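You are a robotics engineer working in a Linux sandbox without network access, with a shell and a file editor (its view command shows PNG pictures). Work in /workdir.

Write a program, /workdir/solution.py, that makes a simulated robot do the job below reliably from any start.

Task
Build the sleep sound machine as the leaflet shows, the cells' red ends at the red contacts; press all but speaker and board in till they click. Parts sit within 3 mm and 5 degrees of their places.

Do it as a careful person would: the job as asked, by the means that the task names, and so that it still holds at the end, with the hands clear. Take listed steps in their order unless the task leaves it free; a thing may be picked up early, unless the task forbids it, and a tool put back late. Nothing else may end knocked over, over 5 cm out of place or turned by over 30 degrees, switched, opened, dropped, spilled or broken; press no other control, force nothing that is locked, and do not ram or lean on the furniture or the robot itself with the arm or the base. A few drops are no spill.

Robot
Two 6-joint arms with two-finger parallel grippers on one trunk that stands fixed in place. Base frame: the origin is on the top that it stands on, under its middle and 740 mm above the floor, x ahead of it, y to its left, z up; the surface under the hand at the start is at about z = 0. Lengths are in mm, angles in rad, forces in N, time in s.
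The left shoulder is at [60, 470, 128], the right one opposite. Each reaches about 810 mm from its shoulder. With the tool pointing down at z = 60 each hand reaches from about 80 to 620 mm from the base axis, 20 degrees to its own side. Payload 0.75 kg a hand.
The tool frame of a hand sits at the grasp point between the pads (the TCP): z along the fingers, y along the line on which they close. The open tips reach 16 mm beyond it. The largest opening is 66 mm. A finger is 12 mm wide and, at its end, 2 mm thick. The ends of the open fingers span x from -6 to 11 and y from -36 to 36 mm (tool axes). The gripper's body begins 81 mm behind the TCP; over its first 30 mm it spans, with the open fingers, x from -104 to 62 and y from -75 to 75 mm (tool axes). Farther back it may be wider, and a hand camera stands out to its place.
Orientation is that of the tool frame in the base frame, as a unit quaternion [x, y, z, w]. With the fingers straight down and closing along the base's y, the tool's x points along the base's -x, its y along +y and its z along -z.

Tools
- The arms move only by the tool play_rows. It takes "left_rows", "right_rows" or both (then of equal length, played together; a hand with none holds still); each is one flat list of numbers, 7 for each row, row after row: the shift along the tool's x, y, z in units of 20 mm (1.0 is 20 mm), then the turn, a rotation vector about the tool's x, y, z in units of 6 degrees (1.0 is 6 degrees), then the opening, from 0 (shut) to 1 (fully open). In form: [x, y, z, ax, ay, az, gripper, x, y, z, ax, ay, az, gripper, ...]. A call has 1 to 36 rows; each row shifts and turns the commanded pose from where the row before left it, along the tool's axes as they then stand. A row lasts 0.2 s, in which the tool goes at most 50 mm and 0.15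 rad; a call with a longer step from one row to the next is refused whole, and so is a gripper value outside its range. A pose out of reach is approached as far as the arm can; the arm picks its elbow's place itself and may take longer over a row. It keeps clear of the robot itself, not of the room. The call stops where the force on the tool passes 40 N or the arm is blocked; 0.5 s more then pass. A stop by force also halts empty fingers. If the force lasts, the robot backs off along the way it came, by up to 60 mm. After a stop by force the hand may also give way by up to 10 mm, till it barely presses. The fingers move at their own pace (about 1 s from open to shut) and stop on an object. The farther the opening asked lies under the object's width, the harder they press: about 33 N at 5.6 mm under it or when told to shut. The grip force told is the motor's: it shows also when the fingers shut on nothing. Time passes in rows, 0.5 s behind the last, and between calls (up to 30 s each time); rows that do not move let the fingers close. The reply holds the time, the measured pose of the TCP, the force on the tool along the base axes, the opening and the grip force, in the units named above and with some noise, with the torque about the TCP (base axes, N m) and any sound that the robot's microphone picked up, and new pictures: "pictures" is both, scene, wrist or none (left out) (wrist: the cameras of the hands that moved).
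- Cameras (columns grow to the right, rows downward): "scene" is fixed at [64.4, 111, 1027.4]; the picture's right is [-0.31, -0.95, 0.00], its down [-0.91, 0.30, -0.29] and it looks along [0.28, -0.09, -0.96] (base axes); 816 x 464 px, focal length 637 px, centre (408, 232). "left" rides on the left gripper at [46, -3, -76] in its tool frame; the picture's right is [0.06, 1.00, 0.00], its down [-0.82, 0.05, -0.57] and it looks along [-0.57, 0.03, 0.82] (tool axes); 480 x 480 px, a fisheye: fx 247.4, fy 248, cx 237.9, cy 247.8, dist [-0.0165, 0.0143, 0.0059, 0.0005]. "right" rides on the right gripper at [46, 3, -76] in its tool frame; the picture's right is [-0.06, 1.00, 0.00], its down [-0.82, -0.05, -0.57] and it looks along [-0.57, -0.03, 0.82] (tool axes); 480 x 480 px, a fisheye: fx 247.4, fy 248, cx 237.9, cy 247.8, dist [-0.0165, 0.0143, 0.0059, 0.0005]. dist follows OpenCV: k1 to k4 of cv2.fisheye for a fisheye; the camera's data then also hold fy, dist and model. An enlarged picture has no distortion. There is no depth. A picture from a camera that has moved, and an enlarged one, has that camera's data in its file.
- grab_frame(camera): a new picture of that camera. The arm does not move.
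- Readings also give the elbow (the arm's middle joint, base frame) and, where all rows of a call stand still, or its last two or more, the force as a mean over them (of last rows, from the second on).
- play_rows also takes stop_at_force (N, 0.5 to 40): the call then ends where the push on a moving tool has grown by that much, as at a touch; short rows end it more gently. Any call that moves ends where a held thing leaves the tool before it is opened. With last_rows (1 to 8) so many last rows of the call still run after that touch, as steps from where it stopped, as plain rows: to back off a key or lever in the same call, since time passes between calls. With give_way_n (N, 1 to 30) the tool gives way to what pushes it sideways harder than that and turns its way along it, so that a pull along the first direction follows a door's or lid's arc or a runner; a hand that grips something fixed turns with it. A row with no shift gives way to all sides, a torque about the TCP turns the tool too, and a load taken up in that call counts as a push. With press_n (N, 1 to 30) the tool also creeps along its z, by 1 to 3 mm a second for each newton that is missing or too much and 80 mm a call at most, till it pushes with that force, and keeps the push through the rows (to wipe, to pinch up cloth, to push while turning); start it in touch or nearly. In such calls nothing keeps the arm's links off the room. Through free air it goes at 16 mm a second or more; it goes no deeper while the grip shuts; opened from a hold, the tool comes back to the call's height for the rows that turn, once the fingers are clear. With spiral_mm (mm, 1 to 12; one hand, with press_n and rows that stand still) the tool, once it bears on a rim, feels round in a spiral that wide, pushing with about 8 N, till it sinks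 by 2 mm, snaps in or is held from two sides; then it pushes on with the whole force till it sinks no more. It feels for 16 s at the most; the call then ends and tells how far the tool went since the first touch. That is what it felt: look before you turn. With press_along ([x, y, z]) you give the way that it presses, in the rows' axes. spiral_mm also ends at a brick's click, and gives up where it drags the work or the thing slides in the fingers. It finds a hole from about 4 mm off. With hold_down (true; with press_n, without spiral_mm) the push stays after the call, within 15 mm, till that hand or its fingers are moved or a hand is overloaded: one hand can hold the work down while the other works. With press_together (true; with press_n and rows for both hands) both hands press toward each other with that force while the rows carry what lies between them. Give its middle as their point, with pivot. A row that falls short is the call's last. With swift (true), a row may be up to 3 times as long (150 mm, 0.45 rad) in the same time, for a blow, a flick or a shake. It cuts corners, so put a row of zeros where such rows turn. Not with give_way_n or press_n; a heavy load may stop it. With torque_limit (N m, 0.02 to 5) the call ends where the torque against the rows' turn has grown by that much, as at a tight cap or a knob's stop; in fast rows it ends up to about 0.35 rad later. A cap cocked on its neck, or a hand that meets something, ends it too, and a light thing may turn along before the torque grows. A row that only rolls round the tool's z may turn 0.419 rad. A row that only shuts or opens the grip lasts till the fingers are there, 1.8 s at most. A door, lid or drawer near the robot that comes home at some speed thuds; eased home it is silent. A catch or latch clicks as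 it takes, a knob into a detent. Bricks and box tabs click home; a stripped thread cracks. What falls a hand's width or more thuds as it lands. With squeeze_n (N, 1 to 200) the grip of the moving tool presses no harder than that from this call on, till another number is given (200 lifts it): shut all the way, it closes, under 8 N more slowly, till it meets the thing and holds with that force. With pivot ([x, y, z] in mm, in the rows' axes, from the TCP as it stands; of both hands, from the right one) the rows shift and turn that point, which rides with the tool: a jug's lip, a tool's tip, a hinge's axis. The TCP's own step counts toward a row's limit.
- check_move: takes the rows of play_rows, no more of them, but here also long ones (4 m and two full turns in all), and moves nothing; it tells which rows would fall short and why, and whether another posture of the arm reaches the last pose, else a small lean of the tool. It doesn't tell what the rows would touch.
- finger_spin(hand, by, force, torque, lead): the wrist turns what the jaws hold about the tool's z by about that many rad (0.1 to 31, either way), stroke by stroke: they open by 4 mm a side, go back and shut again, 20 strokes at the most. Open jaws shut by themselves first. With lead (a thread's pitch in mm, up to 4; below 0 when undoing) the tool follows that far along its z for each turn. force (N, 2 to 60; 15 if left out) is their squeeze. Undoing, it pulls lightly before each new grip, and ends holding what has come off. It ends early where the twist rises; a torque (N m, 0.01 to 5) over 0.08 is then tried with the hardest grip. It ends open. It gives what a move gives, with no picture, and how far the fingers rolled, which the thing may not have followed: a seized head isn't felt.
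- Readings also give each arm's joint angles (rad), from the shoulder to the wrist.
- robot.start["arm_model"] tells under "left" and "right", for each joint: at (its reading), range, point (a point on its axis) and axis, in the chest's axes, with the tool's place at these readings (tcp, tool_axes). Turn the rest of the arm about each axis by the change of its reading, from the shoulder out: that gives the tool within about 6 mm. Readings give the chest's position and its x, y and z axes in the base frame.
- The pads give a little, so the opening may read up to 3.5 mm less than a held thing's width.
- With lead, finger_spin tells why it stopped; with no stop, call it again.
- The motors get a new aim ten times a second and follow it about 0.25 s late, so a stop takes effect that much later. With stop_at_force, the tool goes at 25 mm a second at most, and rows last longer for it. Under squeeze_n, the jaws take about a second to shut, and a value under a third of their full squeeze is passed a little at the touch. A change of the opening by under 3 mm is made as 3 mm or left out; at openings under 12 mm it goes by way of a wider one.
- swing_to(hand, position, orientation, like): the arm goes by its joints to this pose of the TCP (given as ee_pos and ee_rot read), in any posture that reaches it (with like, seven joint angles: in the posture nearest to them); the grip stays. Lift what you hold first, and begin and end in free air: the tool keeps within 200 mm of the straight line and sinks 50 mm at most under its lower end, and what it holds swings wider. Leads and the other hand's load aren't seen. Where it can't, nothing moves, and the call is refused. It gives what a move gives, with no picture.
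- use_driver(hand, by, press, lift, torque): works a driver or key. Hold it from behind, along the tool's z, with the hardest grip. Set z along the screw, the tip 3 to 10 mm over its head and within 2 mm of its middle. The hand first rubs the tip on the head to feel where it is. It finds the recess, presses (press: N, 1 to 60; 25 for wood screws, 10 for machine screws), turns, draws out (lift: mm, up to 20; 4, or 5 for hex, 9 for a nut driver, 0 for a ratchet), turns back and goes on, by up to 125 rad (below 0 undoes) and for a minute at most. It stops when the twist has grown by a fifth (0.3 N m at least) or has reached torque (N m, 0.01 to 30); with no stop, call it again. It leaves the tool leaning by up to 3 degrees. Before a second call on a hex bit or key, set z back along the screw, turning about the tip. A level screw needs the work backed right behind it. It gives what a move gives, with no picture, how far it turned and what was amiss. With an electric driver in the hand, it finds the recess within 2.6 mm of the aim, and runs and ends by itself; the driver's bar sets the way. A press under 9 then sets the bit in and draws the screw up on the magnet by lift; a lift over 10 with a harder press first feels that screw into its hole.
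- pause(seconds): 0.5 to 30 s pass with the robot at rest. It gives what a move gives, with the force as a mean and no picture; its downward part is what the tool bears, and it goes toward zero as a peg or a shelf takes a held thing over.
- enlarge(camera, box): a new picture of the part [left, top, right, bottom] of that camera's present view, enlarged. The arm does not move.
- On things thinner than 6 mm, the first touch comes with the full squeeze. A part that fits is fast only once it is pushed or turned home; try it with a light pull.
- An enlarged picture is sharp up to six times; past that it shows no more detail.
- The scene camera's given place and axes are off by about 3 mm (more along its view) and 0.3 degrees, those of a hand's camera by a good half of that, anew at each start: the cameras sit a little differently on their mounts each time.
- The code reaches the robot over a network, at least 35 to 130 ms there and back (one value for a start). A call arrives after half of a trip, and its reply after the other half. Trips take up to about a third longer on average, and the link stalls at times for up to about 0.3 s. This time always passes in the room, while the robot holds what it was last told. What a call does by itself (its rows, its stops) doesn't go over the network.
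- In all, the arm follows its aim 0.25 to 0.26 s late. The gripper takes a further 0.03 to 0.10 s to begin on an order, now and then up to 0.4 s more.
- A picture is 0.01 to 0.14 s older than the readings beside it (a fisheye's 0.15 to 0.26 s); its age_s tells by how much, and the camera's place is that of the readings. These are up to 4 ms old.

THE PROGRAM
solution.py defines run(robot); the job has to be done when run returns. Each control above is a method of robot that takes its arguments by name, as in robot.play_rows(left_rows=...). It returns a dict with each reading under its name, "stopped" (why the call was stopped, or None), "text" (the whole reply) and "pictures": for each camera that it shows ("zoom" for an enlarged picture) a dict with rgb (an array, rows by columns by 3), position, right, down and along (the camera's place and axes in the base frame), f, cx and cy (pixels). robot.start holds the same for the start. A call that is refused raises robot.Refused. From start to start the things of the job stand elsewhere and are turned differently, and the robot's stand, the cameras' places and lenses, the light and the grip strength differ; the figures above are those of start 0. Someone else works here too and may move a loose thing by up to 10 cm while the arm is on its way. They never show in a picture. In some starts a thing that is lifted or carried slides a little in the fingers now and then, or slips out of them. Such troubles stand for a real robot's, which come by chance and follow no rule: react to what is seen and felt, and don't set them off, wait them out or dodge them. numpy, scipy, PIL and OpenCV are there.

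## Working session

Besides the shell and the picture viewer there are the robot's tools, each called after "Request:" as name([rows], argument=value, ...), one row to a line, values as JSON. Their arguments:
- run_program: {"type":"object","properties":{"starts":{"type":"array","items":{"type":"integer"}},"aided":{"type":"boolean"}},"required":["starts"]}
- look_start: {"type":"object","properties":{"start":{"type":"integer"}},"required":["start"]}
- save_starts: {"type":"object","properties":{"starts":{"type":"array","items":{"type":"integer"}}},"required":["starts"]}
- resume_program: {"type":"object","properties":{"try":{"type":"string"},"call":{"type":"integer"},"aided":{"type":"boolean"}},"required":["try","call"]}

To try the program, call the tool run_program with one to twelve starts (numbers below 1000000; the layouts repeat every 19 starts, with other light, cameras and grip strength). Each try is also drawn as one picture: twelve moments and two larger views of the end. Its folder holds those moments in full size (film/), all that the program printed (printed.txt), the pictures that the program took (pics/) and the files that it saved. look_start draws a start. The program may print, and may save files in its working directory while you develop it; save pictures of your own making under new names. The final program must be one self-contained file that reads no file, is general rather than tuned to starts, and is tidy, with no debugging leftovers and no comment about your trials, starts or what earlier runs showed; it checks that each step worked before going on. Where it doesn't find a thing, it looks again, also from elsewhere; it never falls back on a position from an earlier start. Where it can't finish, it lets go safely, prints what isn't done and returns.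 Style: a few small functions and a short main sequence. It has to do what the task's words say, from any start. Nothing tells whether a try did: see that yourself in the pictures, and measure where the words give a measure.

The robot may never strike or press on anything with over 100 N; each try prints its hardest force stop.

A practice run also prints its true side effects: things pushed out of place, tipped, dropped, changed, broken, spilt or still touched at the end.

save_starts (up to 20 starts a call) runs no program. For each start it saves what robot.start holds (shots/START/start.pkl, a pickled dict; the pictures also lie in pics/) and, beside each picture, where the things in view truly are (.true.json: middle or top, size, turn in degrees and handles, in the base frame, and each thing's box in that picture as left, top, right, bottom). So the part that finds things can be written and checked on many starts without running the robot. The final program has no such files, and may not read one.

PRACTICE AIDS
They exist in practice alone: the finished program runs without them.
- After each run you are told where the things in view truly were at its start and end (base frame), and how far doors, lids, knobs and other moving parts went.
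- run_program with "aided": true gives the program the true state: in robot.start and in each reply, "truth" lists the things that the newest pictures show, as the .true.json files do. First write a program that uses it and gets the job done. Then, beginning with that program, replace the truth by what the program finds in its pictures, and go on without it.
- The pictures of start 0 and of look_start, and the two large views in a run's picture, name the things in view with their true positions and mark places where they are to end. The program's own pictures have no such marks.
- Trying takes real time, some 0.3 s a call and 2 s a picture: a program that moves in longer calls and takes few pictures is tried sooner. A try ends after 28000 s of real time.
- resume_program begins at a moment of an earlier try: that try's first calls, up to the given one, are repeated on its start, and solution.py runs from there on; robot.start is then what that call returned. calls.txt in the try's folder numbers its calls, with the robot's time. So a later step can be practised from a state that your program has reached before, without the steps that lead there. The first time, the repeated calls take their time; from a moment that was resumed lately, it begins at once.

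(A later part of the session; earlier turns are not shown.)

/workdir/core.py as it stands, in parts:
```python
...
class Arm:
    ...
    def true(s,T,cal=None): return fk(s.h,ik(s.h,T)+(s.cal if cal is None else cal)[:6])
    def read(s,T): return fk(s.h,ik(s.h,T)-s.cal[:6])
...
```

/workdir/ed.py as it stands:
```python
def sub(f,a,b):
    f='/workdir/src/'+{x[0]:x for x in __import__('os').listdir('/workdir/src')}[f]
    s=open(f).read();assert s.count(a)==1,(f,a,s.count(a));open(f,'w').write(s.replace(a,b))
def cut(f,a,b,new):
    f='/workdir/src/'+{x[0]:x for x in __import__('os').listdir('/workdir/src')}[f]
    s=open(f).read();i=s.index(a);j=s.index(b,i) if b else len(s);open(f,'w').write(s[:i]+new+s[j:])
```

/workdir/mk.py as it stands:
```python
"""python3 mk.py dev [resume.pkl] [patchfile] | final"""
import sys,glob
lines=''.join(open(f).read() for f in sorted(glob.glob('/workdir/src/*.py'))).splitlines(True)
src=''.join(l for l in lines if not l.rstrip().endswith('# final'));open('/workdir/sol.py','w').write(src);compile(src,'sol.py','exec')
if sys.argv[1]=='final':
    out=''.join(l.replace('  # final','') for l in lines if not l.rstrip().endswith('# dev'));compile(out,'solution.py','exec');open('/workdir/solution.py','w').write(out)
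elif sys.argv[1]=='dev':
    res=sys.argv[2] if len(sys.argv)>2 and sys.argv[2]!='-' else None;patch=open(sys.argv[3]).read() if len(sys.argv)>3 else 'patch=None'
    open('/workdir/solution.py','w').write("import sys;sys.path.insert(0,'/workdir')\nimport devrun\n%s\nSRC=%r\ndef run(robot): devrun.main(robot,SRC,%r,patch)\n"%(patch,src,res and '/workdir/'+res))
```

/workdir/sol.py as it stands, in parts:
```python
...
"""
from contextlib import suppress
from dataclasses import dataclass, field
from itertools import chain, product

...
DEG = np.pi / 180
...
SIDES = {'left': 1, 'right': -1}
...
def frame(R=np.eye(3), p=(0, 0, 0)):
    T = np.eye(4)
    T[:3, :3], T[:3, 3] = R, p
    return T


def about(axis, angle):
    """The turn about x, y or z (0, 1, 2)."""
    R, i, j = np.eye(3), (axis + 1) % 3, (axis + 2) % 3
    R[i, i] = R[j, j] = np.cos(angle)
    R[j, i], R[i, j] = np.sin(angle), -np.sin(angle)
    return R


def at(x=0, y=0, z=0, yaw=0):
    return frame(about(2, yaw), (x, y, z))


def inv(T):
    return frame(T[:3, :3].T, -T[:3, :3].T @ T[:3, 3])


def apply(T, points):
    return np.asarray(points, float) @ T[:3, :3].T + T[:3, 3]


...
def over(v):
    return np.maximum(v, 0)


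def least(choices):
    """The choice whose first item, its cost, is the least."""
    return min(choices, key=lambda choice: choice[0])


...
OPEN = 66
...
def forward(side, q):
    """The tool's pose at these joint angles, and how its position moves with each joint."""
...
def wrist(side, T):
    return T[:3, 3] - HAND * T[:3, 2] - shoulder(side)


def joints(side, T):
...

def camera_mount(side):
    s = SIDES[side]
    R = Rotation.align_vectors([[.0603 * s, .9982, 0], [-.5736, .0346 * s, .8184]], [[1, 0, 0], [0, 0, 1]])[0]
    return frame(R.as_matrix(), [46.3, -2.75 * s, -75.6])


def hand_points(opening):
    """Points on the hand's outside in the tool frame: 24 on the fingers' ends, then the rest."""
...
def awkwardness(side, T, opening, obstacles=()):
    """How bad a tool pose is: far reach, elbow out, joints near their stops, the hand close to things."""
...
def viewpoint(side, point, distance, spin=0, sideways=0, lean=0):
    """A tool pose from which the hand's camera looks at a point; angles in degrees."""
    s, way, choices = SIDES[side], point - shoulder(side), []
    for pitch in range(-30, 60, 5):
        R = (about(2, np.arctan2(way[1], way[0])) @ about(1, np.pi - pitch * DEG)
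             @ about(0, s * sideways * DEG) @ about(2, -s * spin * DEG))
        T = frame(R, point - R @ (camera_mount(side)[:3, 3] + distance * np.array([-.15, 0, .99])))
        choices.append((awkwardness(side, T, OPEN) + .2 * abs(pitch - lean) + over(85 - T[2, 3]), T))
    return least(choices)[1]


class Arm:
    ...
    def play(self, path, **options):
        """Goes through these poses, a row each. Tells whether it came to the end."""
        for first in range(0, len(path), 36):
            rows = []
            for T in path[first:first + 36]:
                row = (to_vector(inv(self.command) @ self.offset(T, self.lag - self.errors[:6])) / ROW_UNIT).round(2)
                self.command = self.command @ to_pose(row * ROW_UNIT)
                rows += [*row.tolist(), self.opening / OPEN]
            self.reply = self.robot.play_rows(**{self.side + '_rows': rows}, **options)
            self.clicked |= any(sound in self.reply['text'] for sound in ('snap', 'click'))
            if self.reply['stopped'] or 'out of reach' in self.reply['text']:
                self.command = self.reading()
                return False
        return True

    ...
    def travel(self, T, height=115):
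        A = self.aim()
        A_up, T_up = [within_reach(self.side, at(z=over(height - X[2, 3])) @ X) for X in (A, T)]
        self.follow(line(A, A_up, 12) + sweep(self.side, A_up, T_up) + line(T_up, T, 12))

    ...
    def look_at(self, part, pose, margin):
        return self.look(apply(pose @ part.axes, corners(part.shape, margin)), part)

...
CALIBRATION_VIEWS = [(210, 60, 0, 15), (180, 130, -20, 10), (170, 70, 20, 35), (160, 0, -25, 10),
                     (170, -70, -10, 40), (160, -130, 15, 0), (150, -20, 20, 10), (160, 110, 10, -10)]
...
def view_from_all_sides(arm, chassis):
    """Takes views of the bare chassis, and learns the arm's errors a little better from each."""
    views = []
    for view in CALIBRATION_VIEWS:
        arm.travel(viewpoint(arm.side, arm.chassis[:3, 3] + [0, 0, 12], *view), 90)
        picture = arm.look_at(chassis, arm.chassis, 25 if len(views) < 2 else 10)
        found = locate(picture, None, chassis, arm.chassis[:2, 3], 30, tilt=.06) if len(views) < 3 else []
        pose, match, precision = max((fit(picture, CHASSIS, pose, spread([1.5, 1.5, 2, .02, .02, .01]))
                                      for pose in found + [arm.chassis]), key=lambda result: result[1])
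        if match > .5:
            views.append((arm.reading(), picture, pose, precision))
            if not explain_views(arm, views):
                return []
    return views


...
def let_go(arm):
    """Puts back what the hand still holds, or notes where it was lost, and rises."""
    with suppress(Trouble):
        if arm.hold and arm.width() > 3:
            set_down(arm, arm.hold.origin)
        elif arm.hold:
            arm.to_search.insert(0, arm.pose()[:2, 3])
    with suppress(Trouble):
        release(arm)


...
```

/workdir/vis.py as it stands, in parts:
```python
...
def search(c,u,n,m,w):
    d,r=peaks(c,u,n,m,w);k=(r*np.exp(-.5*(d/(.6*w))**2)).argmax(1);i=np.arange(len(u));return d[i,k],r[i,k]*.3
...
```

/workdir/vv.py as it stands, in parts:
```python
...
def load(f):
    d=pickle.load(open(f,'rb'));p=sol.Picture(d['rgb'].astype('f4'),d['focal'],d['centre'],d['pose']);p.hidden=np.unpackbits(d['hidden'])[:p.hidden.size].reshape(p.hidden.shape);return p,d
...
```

```bash
cd /workdir; cat > sl.py <<'E'
import glob,re,sys
for d in sorted(sum([glob.glob('/workdir/runs/%s*'%a) for a in sys.argv[1:]],[])):
    L=open(d+'/log.txt').read();o=[];new=int(d.split('/')[-1][:3])>=35
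    for sec in L.split('   width ')[1:]:
        for k,(name,v) in enumerate(re.findall(r'  fit \d+ (\w+) .*\n(?:  slid.*\n)?  held \[(.*?)\]',sec)):
            v=[float(x) for x in v.split()];k+=not new
            if k and (v[2]>1.3 or abs(v[4])>2.5): o.append('%s#%d z%.1f p%.0f'%(name[:5],k,v[2],v[4]))
        if 'left the tool' in sec: o.append('OUT')
        if re.search(r'are 4\.\d mm apart on the board',sec): o.append('SHAFT')
    if o: print(d.split('/')[-1],*o,sep=' | ')
E
python3 sl.py 030 033 035 036 037 038 039 041
```

```text
030_start3 | OUT
030_start6 | SHAFT | board#2 z0.7 p-3 | cartr#2 z1.4 p0
030_start7 | board#2 z0.4 p4 | butto#2 z4.1 p-1
030_start8 | cell#2 z-1.1 p3
030_start9 | board#2 z0.6 p5 | cover#2 z6.1 p-0
033_start11 | knob#1 z3.7 p-1
033_start12 | cartr#1 z-2.3 p-4
033_start13 | board#1 z-0.2 p3 | knob#2 z1.9 p0
033_start15 | cell#2 z-0.3 p3
033_start16 | cover#3 z-0.0 p-11
033_start17 | cell#3 z0.5 p4
033_start18 | cell#3 z-2.5 p3
035_start16 | cell#2 z0.9 p-3
035_start40 | board#1 z0.3 p-5 | board#2 z0.7 p-5 | knob#1 z0.1 p-3 | knob#2 z-0.4 p3
036_start5 | cover#2 z4.5 p-0 | cartr#1 z2.7 p0
037_start42 | cartr#2 z3.2 p-0
037_start45 | OUT
037_start46 | cell#3 z1.8 p0
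037_start48 | cell#2 z1.6 p0 | cell#3 z-1.1 p3
037_start49 | cell#3 z-1.1 p3
037_start50 | cartr#1 z0.5 p-3
037_start52 | cell#1 z-1.8 p3 | OUT
038_start45 | cover#3 z4.9 p0 | grill#2 z0.7 p-3 | cartr#1 z7.2 p-0
041_start53 | SHAFT | cover#1 z3.0 p-0 | cover#2 z4.4 p-0
041_start54 | cell#1 z-2.6 p3
041_start55 | cell#3 z-0.9 p3
041_start56 | cell#2 z0.7 p-3
041_start59 | board#1 z0.1 p-3 | board#2 z0.3 p-3 | cover#2 z2.6 p0
041_start68 | knob#2 z-1.3 p4 | knob#3 z-1.0 p-5
```

```bash
cd /workdir; cat > p.py <<'E'
from ed import *
sub('d',"""            self.clicked |= any(sound in self.reply['text'] for sound in ('snap', 'click'))
""","""            for sound in re.findall(r'\\b(snap|click|pop)', self.reply['text']):
                self.clicked = sound != 'pop'
""")
sub('a','from contextlib import suppress','import re\nfrom contextlib import suppress')
E
python3 p.py; python3 mk.py sol; cat > t10.py <<'E'
import sol,numpy as np
from sol import *
for side in SIDES:
    print(side,'worst awkwardness of views (cal/close/around)')
    for x in (140,200,300,400,450):
        print(x,end=': ')
        for y in (-160,-100,0,100,150,200):
            p=np.array([x,y,0.])
            def bad(T): q=joints(side,T);return awkwardness(side,T,66)
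            c=[bad(viewpoint(side,p+[0,0,12],*v)) for v in CALIBRATION_VIEWS];r=max(np.linalg.norm(wrist(side,viewpoint(side,p+[0,0,12],*v))) for v in CALIBRATION_VIEWS)
            print('%4.0f(%3.0f)/%4.0f/%4.0f'%(max(c),r,bad(viewpoint(side,p+[0,0,25],160,60,0,15)),bad(viewpoint(side,p,315))),end=' | ')
        print()
E
python3 t10.py; python3 - <<'E'
import glob,re,numpy as np
for d in sorted(glob.glob('/workdir/runs/0[34]*')):
    try: L=open(d+'/log.txt').read()
    except: continue
    c=re.findall(r'^cal .*\[ *([-\d.]+) +([-\d.]+) *\] (\S+) rms',L,re.M);m=re.search(r'match \d+ chassis \S+ \[ *([-\d.]+) +([-\d.]+)',L)
    if c and m and np.hypot(float(c[-1][0])-float(m[1]),float(c[-1][1])-float(m[2]))>35: print(d[-11:],m.groups(),c)
E
```

```text
left worst awkwardness of views (cal/close/around)
140:   87(577)/   0/  97 |  124(594)/   0/  62 |  190(542)/   0/  39 |    9(450)/   0/   0 |   16(405)/   0/   0 |    2(382)/   0/   0 | 
200:    4(587)/   0/   0 |   18(593)/   0/   0 |   58(585)/   0/   0 |    8(466)/   0/   0 |    0(423)/   0/   0 |    1(400)/   0/   0 | 
300:    5(591)/   0/   0 |    0(561)/   0/   0 |    0(543)/   0/   0 |    0(464)/   0/   0 |    1(448)/   0/   0 |    0(413)/   0/   0 | 
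400:   20(588)/   4/   0 |   18(581)/   2/   0 |   15(565)/   1/   0 |   14(514)/   0/   0 |   12(459)/   0/   1 |   11(429)/   0/   3 | 
450:   28(592)/  11/   1 |   26(584)/   9/   0 |   24(554)/   8/   0 |   23(510)/   9/   3 |   21(479)/   9/   4 |   17(451)/   8/   6 | 
right worst awkwardness of views (cal/close/around)
140:   10(396)/   0/   0 |    9(450)/   0/   0 |  190(542)/   0/  39 |  124(594)/   0/  62 |   74(592)/   0/  94 |   44(592)/   0/ 106 | 
200:    1(415)/   1/   0 |    8(466)/   0/   0 |   58(585)/   0/   0 |   18(593)/   0/   0 |    3(578)/   0/   0 |    3(578)/   0/   1 | 
300:    0(441)/   0/   0 |    0(464)/   0/   0 |    0(543)/   0/   0 |    0(561)/   0/   0 |    3(582)/   0/   0 |    4(584)/   0/   0 | 
400:   12(453)/   0/   1 |   14(514)/   0/   0 |   15(565)/   1/   0 |   18(581)/   2/   0 |   18(580)/   4/   0 |   17(592)/   3/   0 | 
450:   21(473)/   9/   5 |   23(510)/   9/   3 |   24(554)/   8/   0 |   26(584)/   9/   0 |   26(584)/  10/   1 |   25(594)/  12/   0 | 
/030_start7 ('284.3', '27.9') [('183.46', '55.01', '-139.3'), ('189.8', '49.91', '-140.0')]
041_start55 ('273.4', '25.8') [('328.86', '-33.97', '-165.5'), ('331.52', '-33.81', '-165.3')]
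041_start71 ('340.7', '14.3') [('387.12', '5.18', '-93.2'), ('380.42', '-8.58', '-94.7')]
```

```bash
cd /workdir; cat > p.py <<'E'
from ed import *
cut('d','    for pitch in range(-30, 60, 5):','    return least(choices)[1]','''    for pitch, twist in product(range(-30, 60, 5), range(-60, 61, 20)):
        R = (about(2, np.arctan2(way[1], way[0])) @ about(1, np.pi - pitch * DEG)
             @ about(0, s * sideways * DEG) @ about(2, -s * (spin + twist) * DEG))
        T = frame(R, point - R @ (camera_mount(side)[:3, 3] + distance * np.array([-.15, 0, .99])))
        choices.append((awkwardness(side, T, OPEN) + .2 * abs(pitch - lean) + .4 * abs(twist) + over(85 - T[2, 3]), T))
''')
sub('a','def camera_mount(side):','@cache\ndef camera_mount(side):')
sub('a','from itertools import','from functools import cache\nfrom itertools import')
sub('e','''        arm.travel(viewpoint(arm.side, arm.chassis[:3, 3] + [0, 0, 12], *view), 90)
        picture = arm.look_at(chassis, arm.chassis, 25''','''        with suppress(Trouble):
            arm.travel(viewpoint(arm.side, arm.chassis[:3, 3] + [0, 0, 12], *view), 90)
        picture = arm.look_at(chassis, arm.chassis, 25''')
E
python3 p.py; python3 mk.py dev; time python3 t10.py | head -4
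```

```text
left worst awkwardness of views (cal/close/around)
140:   63(591)/   0/  29 |  124(594)/   0/   3 |   95(588)/   0/   0 |    9(450)/   0/   0 |    5(405)/   0/   0 |    2(382)/   0/   0 | 
200:    4(587)/   0/   0 |    3(580)/   0/   0 |    3(583)/   0/   0 |    0(466)/   0/   0 |    0(423)/   0/   0 |    1(400)/   0/   0 | 
300:    5(591)/   0/   0 |    0(561)/   0/   0 |    0(543)/   0/   0 |    0(464)/   0/   0 |    1(448)/   0/   0 |    0(413)/   0/   0 | 
real	0m16.428s
user	0m16.463s
sys	0m0.056s
```

Request:
run_program(starts=[101,102,103,104,105,106,107,108,109,110,111,112])

```text
start 101: the program ran to its end; ended at 906 s after 419 calls; force stops 0; side effects: none; picture: runs/042_start101/film.png
truly, at the start (base frame, mm): sound machine chassis middle [244.0, 31.0, 17.0], turned 22.0 degrees; small speaker middle [227.0, 245.0, 19.0], turned -84.0 degrees; circuit board middle [322.0, 392.0, 27.0], turned 51.0 degrees; lithium cell middle [194.0, 347.0, 11.0], turned -84.0 degrees; lithium cell middle [239.0, 351.0, 11.0], turned 96.0 degrees; sound machine cover middle [328.0, -215.0, 25.0], turned -90.0 degrees; speaker grille middle [225.0, -160.0, 12.0], turned -90.0 degrees; sound cartridge middle [262.0, -275.0, 23.0], turned -90.0 degrees; power button middle [255.0, -220.0, 11.0], turned -90.0 degrees; control knob middle [205.0, -215.0, 12.0], turned -90.0 degrees; control knob middle [232.0, -350.0, 8.0], turned 22.0 degrees; cover tray middle [270.0, -215.0, 6.0], turned -90.0 degrees; leaflet middle [526.0, 12.0, 133.0], turned -94.0 degrees; cell tray middle [269.0, 301.0, 7.0], turned -84.0 degrees
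truly, at the end (base frame, mm): sound machine chassis middle [243.0, 34.0, 17.0], turned 23.0 degrees; small speaker middle [197.0, 14.0, 25.0], turned -88.0 degrees; circuit board middle [268.0, 45.0, 41.0], turned 23.0 degrees; lithium cell middle [263.0, 57.0, 17.0], turned 24.0 degrees; lithium cell middle [274.0, 33.0, 17.0], turned 24.0 degrees; sound machine cover middle [243.0, 34.0, 27.0], turned 24.0 degrees; speaker grille middle [197.0, 14.0, 49.0], turned -112.0 degrees; sound cartridge middle [271.0, 62.0, 48.0], turned 23.0 degrees; power button middle [236.0, 31.0, 51.0], turned 66.0 degrees; control knob middle [298.0, 47.0, 52.0], turned 141.0 degrees; control knob middle [265.0, 33.0, 52.0], turned -91.0 degrees; cell tray middle [270.0, 301.0, 7.0], turned -84.0 degrees; cover tray middle [268.0, -219.0, 6.0], turned -91.0 degrees

start 102: the program ran to its end; ended at 849 s after 383 calls; force stops 0; side effects: none; picture: runs/042_start102/film.png
truly, at the start (base frame, mm): sound machine chassis middle [280.0, 16.0, 17.0], turned -142.0 degrees; small speaker middle [238.0, 232.0, 19.0], turned -88.0 degrees; circuit board middle [348.0, 391.0, 25.0], turned -180.0 degrees; lithium cell middle [213.0, 336.0, 11.0], turned -88.0 degrees; lithium cell middle [258.0, 337.0, 11.0], turned 92.0 degrees; sound machine cover middle [335.0, -210.0, 25.0], turned -91.0 degrees; speaker grille middle [233.0, -153.0, 12.0], turned -91.0 degrees; sound cartridge middle [269.0, -269.0, 23.0], turned -91.0 degrees; power button middle [262.0, -214.0, 11.0], turned -91.0 degrees; control knob middle [212.0, -208.0, 12.0], turned -91.0 degrees; control knob middle [124.0, -276.0, 8.0], turned 79.0 degrees; cell tray middle [284.0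, 285.0, 7.0], turned -88.0 degrees; cover tray middle [277.0, -209.0, 6.0], turned -91.0 degrees; leaflet middle [556.0, 78.0, 133.0], turned -90.0 degrees
truly, at the end (base frame, mm): sound machine chassis middle [277.0, 18.0, 17.0], turned -143.0 degrees; small speaker middle [318.0, 48.0, 25.0], turned -82.0 degrees; circuit board middle [255.0, 1.0, 41.0], turned -143.0 degrees; lithium cell middle [263.0, -9.0, 17.0], turned -143.0 degrees; lithium cell middle [247.0, 12.0, 17.0], turned -144.0 degrees; sound machine cover middle [277.0, 18.0, 27.0], turned -143.0 degrees; speaker grille middle [317.0, 48.0, 49.0], turned 67.0 degrees; sound cartridge middle [255.0, -18.0, 48.0], turned -143.0 degrees; power button middle [283.0, 21.0, 51.0], turned 66.0 degrees; control knob middle [255.0, 13.0, 52.0], turned -84.0 degrees; control knob middle [226.0, -8.0, 52.0], turned 131.0 degrees; cell tray middle [284.0, 285.0, 7.0], turned -88.0 degrees; cover tray middle [274.0, -213.0, 6.0], turned -92.0 degrees; leaflet middle [556.0, 78.0, 133.0], turned -90.0 degrees

start 103: the program ran to its end; ended at 862 s after 388 calls; force stops 0; side effects: none; picture: runs/042_start103/film.png
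truly, at the start (base frame, mm): sound machine chassis middle [281.0, -4.0, 17.0], turned 174.0 degrees; small speaker middle [287.0, 206.0, 19.0], turned -87.0 degrees; circuit board middle [439.0, 309.0, 25.0], turned 168.0 degrees; lithium cell middle [261.0, 310.0, 11.0], turned -87.0 degrees; lithium cell middle [306.0, 312.0, 11.0], turned 93.0 degrees; sound machine cover middle [378.0, -265.0, 25.0], turned -90.0 degrees; speaker grille middle [275.0, -210.0, 12.0], turned -90.0 degrees; sound cartridge middle [312.0, -325.0, 23.0], turned -90.0 degrees; power button middle [305.0, -270.0, 11.0], turned -90.0 degrees; control knob middle [255.0, -265.0, 12.0], turned -90.0 degrees; control knob middle [36.0, -286.0, 8.0], turned -25.0 degrees; cell tray middle [333.0, 260.0, 7.0], turned -87.0 degrees; cover tray middle [320.0, -265.0, 6.0], turned -90.0 degrees; leaflet middle [573.0, -14.0, 133.0], turned -89.0 degrees
truly, at the end (base frame, mm): sound machine chassis middle [279.0, -3.0, 17.0], turned 173.0 degrees; small speaker middle [329.0, -9.0, 25.0], turned 56.0 degrees; circuit board middle [251.0, 0.0, 41.0], turned 173.0 degrees; lithium cell middle [253.0, 13.0, 17.0], turned 173.0 degrees; lithium cell middle [250.0, -12.0, 17.0], turned 173.0 degrees; sound machine cover middle [279.0, -3.0, 27.0], turned 173.0 degrees; speaker grille middle [329.0, -9.0, 49.0], turned 53.0 degrees; sound cartridge middle [240.0, -14.0, 48.0], turned -7.0 degrees; power button middle [286.0, -4.0, 51.0], turned -113.0 degrees; control knob middle [260.0, 9.0, 52.0], turned -38.0 degrees; control knob middle [225.0, 13.0, 52.0], turned -138.0 degrees; cover tray middle [316.0, -267.0, 6.0], turned -91.0 degrees; cell tray middle [333.0, 260.0, 7.0], turned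 -87.0 degrees

start 104: the program ran to its end; ended at 845 s after 388 calls; force stops 0; side effects: none; picture: runs/042_start104/film.png
truly, at the start (base frame, mm): sound machine chassis middle [302.0, -54.0, 17.0], turned -149.0 degrees; small speaker middle [244.0, 129.0, 19.0], turned -100.0 degrees; circuit board middle [403.0, 217.0, 27.0], turned 115.0 degrees; lithium cell middle [241.0, 236.0, 11.0], turned -100.0 degrees; lithium cell middle [285.0, 229.0, 11.0], turned 80.0 degrees; sound machine cover middle [380.0, -257.0, 25.0], turned -89.0 degrees; speaker grille middle [276.0, -204.0, 12.0], turned -89.0 degrees; sound cartridge middle [315.0, -318.0, 23.0], turned -89.0 degrees; power button middle [307.0, -263.0, 11.0], turned -89.0 degrees; control knob middle [257.0, -259.0, 12.0], turned -89.0 degrees; control knob middle [91.0, -284.0, 8.0], turned 151.0 degrees; cover tray middle [322.0, -258.0, 6.0], turned -89.0 degrees; cell tray middle [301.0, 172.0, 7.0], turned -100.0 degrees; leaflet middle [598.0, 22.0, 133.0], turned -90.0 degrees
truly, at the end (base frame, mm): sound machine chassis middle [299.0, -50.0, 17.0], turned -147.0 degrees; small speaker middle [341.0, -23.0, 25.0], turned 119.0 degrees; circuit board middle [276.0, -65.0, 41.0], turned -148.0 degrees; lithium cell middle [268.0, -54.0, 17.0], turned -147.0 degrees; lithium cell middle [282.0, -76.0, 17.0], turned -147.0 degrees; sound machine cover middle [299.0, -50.0, 27.0], turned -147.0 degrees; speaker grille middle [341.0, -23.0, 49.0], turned -71.0 degrees; sound cartridge middle [275.0, -83.0, 48.0], turned -148.0 degrees; power button middle [305.0, -47.0, 51.0], turned -73.0 degrees; control knob middle [277.0, -52.0, 52.0], turned -73.0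 degrees; control knob middle [247.0, -72.0, 52.0], turned -172.0 degrees; cover tray middle [318.0, -260.0, 6.0], turned -90.0 degrees; cell tray middle [301.0, 172.0, 7.0], turned -100.0 degrees

start 105: the program ran to its end; ended at 937 s after 393 calls; force stops 0; side effects: none; picture: runs/042_start105/film.png
truly, at the start (base frame, mm): sound machine chassis middle [351.0, 25.0, 17.0], turned 164.0 degrees; small speaker middle [282.0, 153.0, 19.0], turned -87.0 degrees; circuit board middle [389.0, 132.0, 22.0], turned 13.0 degrees; lithium cell middle [255.0, 256.0, 11.0], turned -87.0 degrees; lithium cell middle [300.0, 259.0, 11.0], turned 93.0 degrees; sound machine cover middle [378.0, -265.0, 25.0], turned -90.0 degrees; speaker grille middle [275.0, -210.0, 12.0], turned -90.0 degrees; sound cartridge middle [312.0, -325.0, 23.0], turned -90.0 degrees; power button middle [305.0, -270.0, 11.0], turned -90.0 degrees; control knob middle [255.0, -265.0, 12.0], turned -90.0 degrees; control knob middle [253.0, -344.0, 12.0], turned -66.0 degrees; cover tray middle [320.0, -265.0, 6.0], turned -90.0 degrees; cell tray middle [327.0, 207.0, 7.0], turned -87.0 degrees; leaflet middle [581.0, 81.0, 133.0], turned -92.0 degrees
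truly, at the end (base frame, mm): sound machine chassis middle [351.0, 21.0, 17.0], turned 165.0 degrees; small speaker middle [399.0, 8.0, 25.0], turned 132.0 degrees; circuit board middle [323.0, 28.0, 41.0], turned 165.0 degrees; lithium cell middle [327.0, 41.0, 17.0], turned 165.0 degrees; lithium cell middle [320.0, 16.0, 17.0], turned 165.0 degrees; sound machine cover middle [351.0, 21.0, 27.0], turned 165.0 degrees; speaker grille middle [399.0, 8.0, 49.0], turned 60.0 degrees; sound cartridge middle [309.0, 16.0, 48.0], turned 165.0 degrees; power button middle [357.0, 19.0, 51.0], turned 73.0 degrees; control knob middle [299.0, 45.0, 52.0], turned 29.0 degrees; control knob middle [333.0, 36.0, 52.0], turned 99.0 degrees; cover tray middle [316.0, -266.0, 6.0], turned -91.0 degrees; cell tray middle [327.0, 207.0, 7.0], turned -87.0 degrees; leaflet middle [581.0, 81.0, 133.0], turned -92.0 degrees

start 106: the program ran to its end; ended at 859 s after 394 calls; force stops 0; side effects: none; picture: runs/042_start106/film.png
truly, at the start (base frame, mm): sound machine chassis middle [289.0, -12.0, 17.0], turned 22.0 degrees; small speaker middle [288.0, 216.0, 19.0], turned -88.0 degrees; circuit board middle [302.0, 393.0, 21.0], turned -178.0 degrees; lithium cell middle [261.0, 320.0, 11.0], turned -88.0 degrees; lithium cell middle [306.0, 322.0, 11.0], turned 92.0 degrees; sound machine cover middle [381.0, -235.0, 25.0], turned -100.0 degrees; speaker grille middle [290.0, -163.0, 12.0], turned -100.0 degrees; sound cartridge middle [306.0, -282.0, 23.0], turned -100.0 degrees; power button middle [309.0, -227.0, 11.0], turned -100.0 degrees; control knob middle [260.0, -213.0, 12.0], turned -100.0 degrees; control knob middle [214.0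, -297.0, 12.0], turned 132.0 degrees; cell tray middle [334.0, 270.0, 7.0], turned -88.0 degrees; cover tray middle [324.0, -225.0, 6.0], turned -100.0 degrees; leaflet middle [576.0, -47.0, 133.0], turned -92.0 degrees
truly, at the end (base frame, mm): sound machine chassis middle [289.0, -13.0, 17.0], turned 22.0 degrees; small speaker middle [243.0, -32.0, 25.0], turned -113.0 degrees; circuit board middle [315.0, -4.0, 41.0], turned 22.0 degrees; lithium cell middle [320.0, -15.0, 17.0], turned 22.0 degrees; lithium cell middle [310.0, 9.0, 17.0], turned 21.0 degrees; sound machine cover middle [289.0, -13.0, 27.0], turned 22.0 degrees; speaker grille middle [242.0, -32.0, 49.0], turned -93.0 degrees; sound cartridge middle [318.0, 14.0, 48.0], turned -158.0 degrees; power button middle [282.0, -17.0, 51.0], turned -85.0 degrees; control knob middle [311.0, -16.0, 52.0], turned -109.0 degrees; control knob middle [344.0, -3.0, 52.0], turned -115.0 degrees; cell tray middle [333.0, 270.0, 7.0], turned -88.0 degrees; cover tray middle [319.0, -226.0, 6.0], turned -101.0 degrees

start 107: the program ran to its end; ended at 893 s after 370 calls; force stops 0; side effects: none; picture: runs/042_start107/film.png
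truly, at the start (base frame, mm): sound machine chassis middle [359.0, -14.0, 17.0], turned -8.0 degrees; small speaker middle [284.0, 202.0, 19.0], turned -84.0 degrees; circuit board middle [382.0, 270.0, 28.0], turned -57.0 degrees; lithium cell middle [251.0, 304.0, 11.0], turned -84.0 degrees; lithium cell middle [296.0, 309.0, 11.0], turned 96.0 degrees; sound machine cover middle [378.0, -265.0, 25.0], turned -90.0 degrees; speaker grille middle [275.0, -210.0, 12.0], turned -90.0 degrees; sound cartridge middle [312.0, -325.0, 23.0], turned -90.0 degrees; power button middle [305.0, -270.0, 11.0], turned -90.0 degrees; control knob middle [255.0, -265.0, 12.0], turned -90.0 degrees; control knob middle [180.0, -330.0, 8.0], turned -178.0 degrees; cell tray middle [327.0, 259.0, 7.0], turned -84.0 degrees; cover tray middle [320.0, -265.0, 6.0], turned -90.0 degrees; leaflet middle [577.0, -91.0, 133.0], turned -93.0 degrees
truly, at the end (base frame, mm): sound machine chassis middle [359.0, -14.0, 17.0], turned -9.0 degrees; small speaker middle [309.0, -6.0, 25.0], turned 31.0 degrees; circuit board middle [387.0, -18.0, 41.0], turned -9.0 degrees; lithium cell middle [384.0, -31.0, 17.0], turned -8.0 degrees; lithium cell middle [388.0, -6.0, 17.0], turned -10.0 degrees; sound machine cover middle [359.0, -14.0, 27.0], turned -9.0 degrees; speaker grille middle [309.0, -6.0, 49.0], turned -69.0 degrees; sound cartridge middle [399.0, -5.0, 48.0], turned -9.0 degrees; power button middle [352.0, -13.0, 51.0], turned 64.0 degrees; control knob middle [413.0, -33.0, 52.0], turned 65.0 degrees; control knob middle [377.0, -27.0, 52.0], turned -36.0 degrees; cover tray middle [317.0, -268.0, 6.0], turned -91.0 degrees; cell tray middle [326.0, 259.0, 7.0],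 turned -84.0 degrees; leaflet middle [577.0, -91.0, 133.0], turned -93.0 degrees

start 108: the program ran to its end; ended at 892 s after 403 calls; force stops 0; side effects: none; picture: runs/042_start108/film.png
truly, at the start (base frame, mm): sound machine chassis middle [273.0, 74.0, 17.0], turned 26.0 degrees; small speaker middle [243.0, 244.0, 19.0], turned -85.0 degrees; circuit board middle [315.0, 335.0, 28.0], turned -100.0 degrees; lithium cell middle [212.0, 347.0, 11.0], turned -85.0 degrees; lithium cell middle [257.0, 350.0, 11.0], turned 95.0 degrees; sound machine cover middle [338.0, -207.0, 25.0], turned -91.0 degrees; speaker grille middle [236.0, -150.0, 12.0], turned -91.0 degrees; sound cartridge middle [270.0, -265.0, 23.0], turned -91.0 degrees; power button middle [265.0, -210.0, 11.0], turned -91.0 degrees; control knob middle [215.0, -204.0, 12.0], turned -91.0 degrees; control knob middle [77.0, -312.0, 8.0], turned -13.0 degrees; cell tray middle [286.0, 300.0, 7.0], turned -85.0 degrees; leaflet middle [525.0, -7.0, 133.0], turned -88.0 degrees; cover tray middle [280.0, -206.0, 6.0], turned -91.0 degrees
truly, at the end (base frame, mm): sound machine chassis middle [271.0, 77.0, 17.0], turned 29.0 degrees; small speaker middle [227.0, 52.0, 25.0], turned -101.0 degrees; circuit board middle [295.0, 91.0, 41.0], turned 29.0 degrees; lithium cell middle [302.0, 79.0, 17.0], turned 29.0 degrees; lithium cell middle [289.0, 102.0, 17.0], turned 29.0 degrees; sound machine cover middle [271.0, 77.0, 27.0], turned 29.0 degrees; speaker grille middle [227.0, 52.0, 49.0], turned 74.0 degrees; sound cartridge middle [296.0, 108.0, 48.0], turned 29.0 degrees; power button middle [264.0, 74.0, 51.0], turned -92.0 degrees; control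 knob middle [293.0, 78.0, 52.0], turned 119.0 degrees; control knob middle [324.0, 96.0, 52.0], turned 121.0 degrees; cell tray middle [286.0, 300.0, 7.0], turned -85.0 degrees; cover tray middle [278.0, -208.0, 6.0], turned -92.0 degrees

start 109: the program ran to its end; ended at 844 s after 375 calls; force stops 0; side effects: none; picture: runs/042_start109/film.png
truly, at the start (base frame, mm): sound machine chassis middle [333.0, 17.0, 17.0], turned -91.0 degrees; small speaker middle [290.0, 240.0, 19.0], turned -83.0 degrees; circuit board middle [396.0, 290.0, 26.0], turned -168.0 degrees; lithium cell middle [255.0, 341.0, 11.0], turned -83.0 degrees; lithium cell middle [299.0, 347.0, 11.0], turned 97.0 degrees; sound machine cover middle [380.0, -233.0, 25.0], turned -97.0 degrees; speaker grille middle [284.0, -166.0, 12.0], turned -97.0 degrees; sound cartridge middle [307.0, -285.0, 23.0], turned -97.0 degrees; power button middle [307.0, -229.0, 11.0], turned -97.0 degrees; control knob middle [258.0, -219.0, 12.0], turned -97.0 degrees; control knob middle [222.0, -300.0, 12.0], turned 64.0 degrees; cover tray middle [322.0, -226.0, 6.0], turned -97.0 degrees; cell tray middle [331.0, 297.0, 7.0], turned -83.0 degrees; leaflet middle [585.0, 24.0, 133.0], turned -87.0 degrees
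truly, at the end (base frame, mm): sound machine chassis middle [332.0, 16.0, 17.0], turned -90.0 degrees; small speaker middle [333.0, 66.0, 25.0], turned -97.0 degrees; circuit board middle [332.0, -12.0, 41.0], turned -90.0 degrees; lithium cell middle [319.0, -12.0, 17.0], turned -90.0 degrees; lithium cell middle [345.0, -12.0, 17.0], turned -90.0 degrees; sound machine cover middle [332.0, 16.0, 27.0], turned -90.0 degrees; speaker grille middle [332.0, 66.0, 49.0], turned -96.0 degrees; sound cartridge middle [347.0, -22.0, 48.0], turned 90.0 degrees; power button middle [332.0, 23.0, 51.0], turned 129.0 degrees; control knob middle [322.0, -4.0, 52.0], turned 43.0 degrees; control knob middle [322.0, -40.0, 52.0], turned 19.0 degrees; cell tray middle [331.0, 297.0, 7.0], turned -83.0 degrees; cover tray middle [319.0, -229.0, 6.0], turned -97.0 degrees

start 110: the program ran to its end; ended at 826 s after 383 calls; force stops 0; side effects: none; picture: runs/042_start110/film.png
truly, at the start (base frame, mm): sound machine chassis middle [245.0, 51.0, 17.0], turned 3.0 degrees; small speaker middle [222.0, 249.0, 19.0], turned -84.0 degrees; circuit board middle [344.0, 248.0, 22.0], turned -70.0 degrees; lithium cell middle [189.0, 352.0, 11.0], turned -84.0 degrees; lithium cell middle [234.0, 356.0, 11.0], turned 96.0 degrees; sound machine cover middle [337.0, -196.0, 25.0], turned -90.0 degrees; speaker grille middle [233.0, -142.0, 12.0], turned -90.0 degrees; sound cartridge middle [271.0, -256.0, 23.0], turned -90.0 degrees; power button middle [264.0, -202.0, 11.0], turned -90.0 degrees; control knob middle [214.0, -197.0, 12.0], turned -90.0 degrees; control knob middle [84.0, -256.0, 8.0], turned -31.0 degrees; cover tray middle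 [279.0, -196.0, 6.0], turned -90.0 degrees; leaflet middle [547.0, 94.0, 133.0], turned -88.0 degrees; cell tray middle [264.0, 306.0, 7.0], turned -84.0 degrees
truly, at the end (base frame, mm): sound machine chassis middle [245.0, 51.0, 17.0], turned 3.0 degrees; small speaker middle [196.0, 48.0, 25.0], turned -97.0 degrees; circuit board middle [273.0, 52.0, 41.0], turned 4.0 degrees; lithium cell middle [274.0, 39.0, 17.0], turned 4.0 degrees; lithium cell middle [272.0, 65.0, 17.0], turned 3.0 degrees; sound machine cover middle [245.0, 51.0, 27.0], turned 3.0 degrees; speaker grille middle [195.0, 48.0, 49.0], turned -12.0 degrees; sound cartridge middle [281.0, 67.0, 48.0], turned -177.0 degrees; power button middle [238.0, 50.0, 51.0], turned 62.0 degrees; control knob middle [265.0, 42.0, 52.0], turned -72.0 degrees; control knob middle [301.0, 44.0, 52.0], turned -178.0 degrees; cell tray middle [264.0, 306.0, 7.0], turned -84.0 degrees; cover tray middle [276.0, -198.0, 6.0], turned -90.0 degrees; leaflet middle [547.0, 94.0, 133.0], turned -88.0 degrees

start 111: the program ran to its end; ended at 979 s after 423 calls; force stops 0; side effects: none; picture: runs/042_start111/film.png
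truly, at the start (base frame, mm): sound machine chassis middle [329.0, -18.0, 17.0], turned -25.0 degrees; small speaker middle [287.0, 175.0, 19.0], turned -88.0 degrees; circuit board middle [359.0, 188.0, 23.0], turned 103.0 degrees; lithium cell middle [261.0, 279.0, 11.0], turned -88.0 degrees; lithium cell middle [306.0, 280.0, 11.0], turned 92.0 degrees; sound machine cover middle [386.0, -241.0, 25.0], turned -88.0 degrees; speaker grille middle [281.0, -189.0, 12.0], turned -88.0 degrees; sound cartridge middle [322.0, -303.0, 23.0], turned -88.0 degrees; power button middle [313.0, -248.0, 11.0], turned -88.0 degrees; control knob middle [263.0, -245.0, 12.0], turned -88.0 degrees; control knob middle [61.0, -309.0, 8.0], turned -109.0 degrees; cell tray middle [333.0, 228.0, 7.0], turned -88.0 degrees; cover tray middle [328.0, -243.0, 6.0], turned -88.0 degrees; leaflet middle [586.0, -87.0, 133.0], turned -95.0 degrees
truly, at the end (base frame, mm): sound machine chassis middle [329.0, -19.0, 17.0], turned -24.0 degrees; small speaker middle [283.0, 1.0, 25.0], turned -111.0 degrees; circuit board middle [354.0, -30.0, 41.0], turned -24.0 degrees; lithium cell middle [349.0, -42.0, 17.0], turned -24.0 degrees; lithium cell middle [360.0, -18.0, 17.0], turned -24.0 degrees; sound machine cover middle [329.0, -19.0, 27.0], turned -24.0 degrees; speaker grille middle [283.0, 1.0, 49.0], turned -67.0 degrees; sound cartridge middle [370.0, -21.0, 48.0], turned -24.0 degrees; power button middle [322.0, -16.0, 51.0], turned -129.0 degrees; control knob middle [343.0, -36.0, 52.0], turned -54.0 degrees; control knob middle [376.0, -51.0, 52.0], turned 65.0 degrees; cover tray middle [324.0, -245.0, 6.0], turned -89.0 degrees; cell tray middle [332.0, 232.0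, 7.0], turned -87.0 degrees; leaflet middle [586.0, -87.0, 133.0], turned -95.0 degrees

start 112: the program ran to its end; ended at 873 s after 387 calls; force stops 0; side effects: none; picture: runs/042_start112/film.png
truly, at the start (base frame, mm): sound machine chassis middle [276.0, 13.0, 17.0], turned -160.0 degrees; small speaker middle [224.0, 254.0, 19.0], turned -97.0 degrees; circuit board middle [288.0, 175.0, 23.0], turned 74.0 degrees; lithium cell middle [216.0, 361.0, 11.0], turned -97.0 degrees; lithium cell middle [261.0, 355.0, 11.0], turned 83.0 degrees; sound machine cover middle [328.0, -215.0, 25.0], turned -90.0 degrees; speaker grille middle [225.0, -160.0, 12.0], turned -90.0 degrees; sound cartridge middle [262.0, -275.0, 23.0], turned -90.0 degrees; power button middle [255.0, -220.0, 11.0], turned -90.0 degrees; control knob middle [205.0, -215.0, 12.0], turned -90.0 degrees; control knob middle [179.0, -254.0, 12.0], turned -56.0 degrees; cover tray middle [270.0, -215.0, 6.0], turned -90.0 degrees; leaflet middle [528.0, -74.0, 133.0], turned -93.0 degrees; cell tray middle [279.0, 299.0, 7.0], turned -97.0 degrees
truly, at the end (base frame, mm): sound machine chassis middle [273.0, 14.0, 17.0], turned -161.0 degrees; small speaker middle [320.0, 31.0, 25.0], turned -105.0 degrees; circuit board middle [247.0, 5.0, 41.0], turned -160.0 degrees; lithium cell middle [250.0, -7.0, 17.0], turned -161.0 degrees; lithium cell middle [242.0, 17.0, 17.0], turned -161.0 degrees; sound machine cover middle [273.0, 14.0, 27.0], turned -161.0 degrees; speaker grille middle [320.0, 31.0, 49.0], turned 124.0 degrees; sound cartridge middle [242.0, -12.0, 48.0], turned 20.0 degrees; power button middle [280.0, 17.0, 51.0], turned -156.0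 degrees; control knob middle [251.0, 17.0, 52.0], turned -101.0 degrees; control knob middle [217.0, 5.0, 52.0], turned -25.0 degrees; cell tray middle [279.0, 299.0, 7.0], turned -97.0 degrees; cover tray middle [268.0, -218.0, 6.0], turned -91.0 degrees; leaflet middle [528.0, -74.0, 133.0], turned -93.0 degrees
```

```bash
cd /workdir; python3 s2.py 042 | cut -c1-600; python3 sl.py 042
```

```text
## 042_start101 END t 906 calls 419 BUILT
  0 c38 S[-0.7 1.1 1.3 t1 m0.36] S[-0.7 1.1 1.0 t1 m0.38]
  3 c166 !!board: the fingers are 4.6 mm apart on the board
  5 c251 SNAPf@28
## 042_start102 END t 849 calls 383 BUILT
  1 c89 held[0.6 0.1 -3.3 0 -3 0]0.68
## 042_start103 END t 862 calls 388 BUILT
  4 c190 held[0.1 0.0 8.1 1 -1 -0]0.88
  6 c258 held[0.0 0.0 3.1 0 -0 -0]0.94
## 042_start104 END t 845 calls 388 BUILT
  2 c138 (0.7,3.8|11.8) (-0.2,0.0|0.1) held[-1.6 0.0 9.3 -0 -1 -1]1.05
## 042_start105 END t 937 calls 393 BUILT
  0 c38 held[1.1 -0.1 -2.6 -0 3 -0]0.57
  4 c190 (-1.7,-2.3|10.8) (0.1,-0.6|1.4) held[0.8 -0.5 -2.6 -0 1 -0]0.84 held[0.9 0.1 -0.6 0 -6 0]0.72
## 042_start106 END t 859 calls 394 BUILT
  0 c38 S[-0.2 0.7 -0.2 t1 m0.32] S[0.0 0.5 -0.6 t1 m0.33]
  7 c289 (0.6,0.5|5.1) (0.1,0.8|2.3) held[-0.0 0.0 2.8 -0 -1 0]1.21
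  9 c362 held[-2.8 -0.2 -1.3 -1 -5 -0]0.82
## 042_start107 END t 892 calls 370 BUILT
## 042_start108 END t 892 calls 403 BUILT
  0 c38 S[-0.6 0.1 1.6 t3 m0.34] S[-0.9 0.6 1.8 t2 m0.38]
  5 c226 S[0.1 0.2 2.3 t1 m0.81] SNAPf@28
## 042_start109 END t 844 calls 375 BUILT
## 042_start110 END t 826 calls 383 BUILT
  2 c138 held[0.2 -0.2 -2.6 -1 0 0]1.18
## 042_start111 END t 979 calls 423 BUILT
  0 c38 held[0.8 -0.0 -3.5 -0 -2 0]0.68
  1 c89 !!cell: the fingers are 0.0 mm apart on the cell
  3 c177 !!board: the fingers are 4.8 mm apart on the board
## 042_start112 END t 873 calls 387 BUILT
  0 c38 !!cell: the cell is no longer under the hand
  7 c298 held[0.4 -0.0 3.5 0 1 -0]1.12
042_start101 | SHAFT | cartr#1 z0.5 p-3
042_start102 | cell#3 z-3.3 p-3
042_start103 | cell#3 z1.4 p-0 | cover#1 z8.1 p-1 | cartr#2 z3.1 p-0
042_start104 | speak#3 z9.3 p-1
042_start105 | cell#3 z-2.6 p3 | cover#4 z-0.6 p-6
042_start106 | board#3 z0.7 p-4 | butto#4 z2.8 p-1
042_start107 | cartr#2 z1.6 p-1
042_start109 | cell#2 z1.4 p1 | cartr#2 z1.9 p-0 | cartr#3 z1.7 p-1
042_start110 | cell#2 z0.1 p3
042_start111 | SHAFT | board#3 z0.3 p3 | knob#2 z1.4 p-0
042_start112 | cell#2 z1.4 p-1 | butto#3 z3.5 p1
```

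```bash
cd /workdir; cat > t11.py <<'E'
import glob,pickle,re,numpy as np,sol,collections,json
from sol import *
np.set_printoptions(suppress=True,precision=2,linewidth=200)
LF={};TR={}
for f in glob.glob('shots/*/pics/*scene*.true.json'):
    T=json.load(open(f));T=T if isinstance(T,list) else T.get('things',T);n=int(f.split('/')[1])%19;TR[n]=T
    for t in T:
        if t['name']=='leaflet': LF[n]=t
print(LF[2]);res=[];S=collections.defaultdict(lambda:([],[]))
for run in sorted(glob.glob('runs/03[57]*')+glob.glob('runs/04[1-9]*')):
    n=int(run.split('start')[1])%19;t=LF[n];L=open(run+'/log.txt').read()
    for f in glob.glob(run+'/dev/*.pkl'):
        d=pickle.load(open(f,'rb'));T=forward(d['side'],joints(d['side'],d['reading'])+d['errors'][:6])[0]
        P=apply(inv(at(*t['centre'][:2],0,t['yaw']*DEG))@T,hand_points(d['width']))
        h=t['foot_top_z'][1];gap=(P[:,2]/h-.5)*t['size'][1]-P[:,1];ok=(abs(P[:,0])<t['size'][0]/2+10)&(P[:,2]<h+10)
        if ok.any(): res.append((gap[ok].min(),f,T[:3,3]))
    sv={int(m[1]) for m in re.finditer(r'  match (\d+) .*\n  survey',L)}
    for i,name,c,e,x,y in re.findall(r'  match (\d+) (\w+) (\S+)\+(\S+) \[ *(\S+) +(\S+)',L):
        if int(i) in sv:
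            p=np.array([float(x),float(y)]);real=any(name in q['name'].split()[-1] and np.linalg.norm(p-q['centre'][:2])<15 for q in TR[n])
            S[name][0 if real else 1].append((float(c)+float(e),float(c),float(e),*p))
res.sort(key=lambda r:r[0])
for r in res[:8]: print(r)
for k,(a,b) in S.items():
    a=np.array(a);b=np.array(sorted(b,reverse=True));print(k,len(a),'real',np.percentile(a[:,0],[0,3,10,50]),'false',[(round(v[0],2),int(v[3]),int(v[4])) for v in b[:9].tolist()])
E
python3 t11.py
```

```text
{'name': 'leaflet', 'centre': [501.0, -41.0, 133.0], 'size': [420.0, 193.0, 265.0], 'yaw': -90.0, 'tilt': 0, 'foot_top_z': [0.0, 265.0], 'box': [394, 53, 606, 212]}
(np.float64(30.72091471294319), 'runs/037_start44/dev/0114.pkl', array([322.9 ,   9.22,  72.36]))
(np.float64(30.72091471294319), 'runs/037_start44/dev/0115.pkl', array([322.9 ,   9.22,  72.36]))
(np.float64(36.30319354808495), 'runs/037_start51/dev/0107.pkl', array([314.77,  80.13,  45.42]))
(np.float64(37.36237668299188), 'runs/042_start108/dev/0107.pkl', array([313.95,  80.42,  45.85]))
(np.float64(40.90933394790083), 'runs/041_start3/dev/0053.pkl', array([349.56,  24.66,  72.67]))
(np.float64(40.90933394790083), 'runs/041_start3/dev/0054.pkl', array([349.56,  24.66,  72.67]))
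(np.float64(41.19527974276695), 'runs/037_start41/dev/0053.pkl', array([350.79,  26.22,  74.9 ]))
(np.float64(41.19527974276695), 'runs/037_start41/dev/0054.pkl', array([350.79,  26.22,  74.9 ]))
cell 76 real [1.48 1.54 1.62 1.8 ] false [(2.13, 289, 304), (2.07, 286, 335), (2.05, 212, 290), (2.01, 290, 304), (1.93, 244, 302), (1.89, 182, 309), (1.81, 245, 303), (1.73, 267, 209), (1.0, 258, 263)]
speaker 41 real [2.07 2.07 2.1  2.51] false [(2.38, 269, 197), (2.26, 269, 198), (1.25, 215, 76), (1.25, 217, 72), (1.21, 166, 246), (1.21, 217, 72), (1.19, 218, 70), (1.18, 360, 294), (1.18, 164, 246)]
board 87 real [0.74 1.08 1.29 1.51] false [(1.49, 422, 299), (1.45, 361, 179), (1.34, 422, 299), (0.64, 324, 409), (0.63, 322, 406), (0.61, 323, 409), (0.6, 318, 399), (0.6, 323, 408)]
cover 42 real [1.45 1.49 1.55 1.69] false [(1.81, 341, -222), (1.79, 342, -221), (1.25, 451, -202), (1.23, 451, -202), (1.22, 458, -129), (1.17, 457, -128), (1.14, 433, -87), (1.07, 458, -92), (1.06, 457, -79)]
grille 42 real [1.34 1.34 1.37 1.5 ] false [(1.63, 240, -164), (1.61, 240, -164), (1.53, 331, -216), (1.3, 308, -217), (0.86, 452, -113), (0.82, 476, -72), (0.82, 476, -72), (0.82, 467, -69), (0.81, 476, -71)]
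cartridge 47 real [0.82 1.14 1.22 1.39] false [(0.76, 199, -335), (0.68, 484, -154), (0.67, 485, -153), (0.67, 484, -152), (0.64, 485, -153), (0.64, 484, -152), (0.64, 482, -154)]
button 46 real [1.19 1.24 1.34 1.57] false [(1.8, 243, -270), (1.31, 447, -151), (1.05, 468, -112), (1.05, 467, -113), (1.04, 467, -113), (1.0, 467, -113), (0.98, 466, -113), (0.97, 467, -112)]
knob 92 real [1.53 1.6  1.68 2.  ] false [(1.24, 445, -214), (1.21, 391, -154), (1.19, 396, -162), (1.18, 397, -161), (1.18, 395, -163), (1.14, 387, -199), (1.13, 445, -178), (1.12, 445, -178), (1.12, 444, -213)]
```

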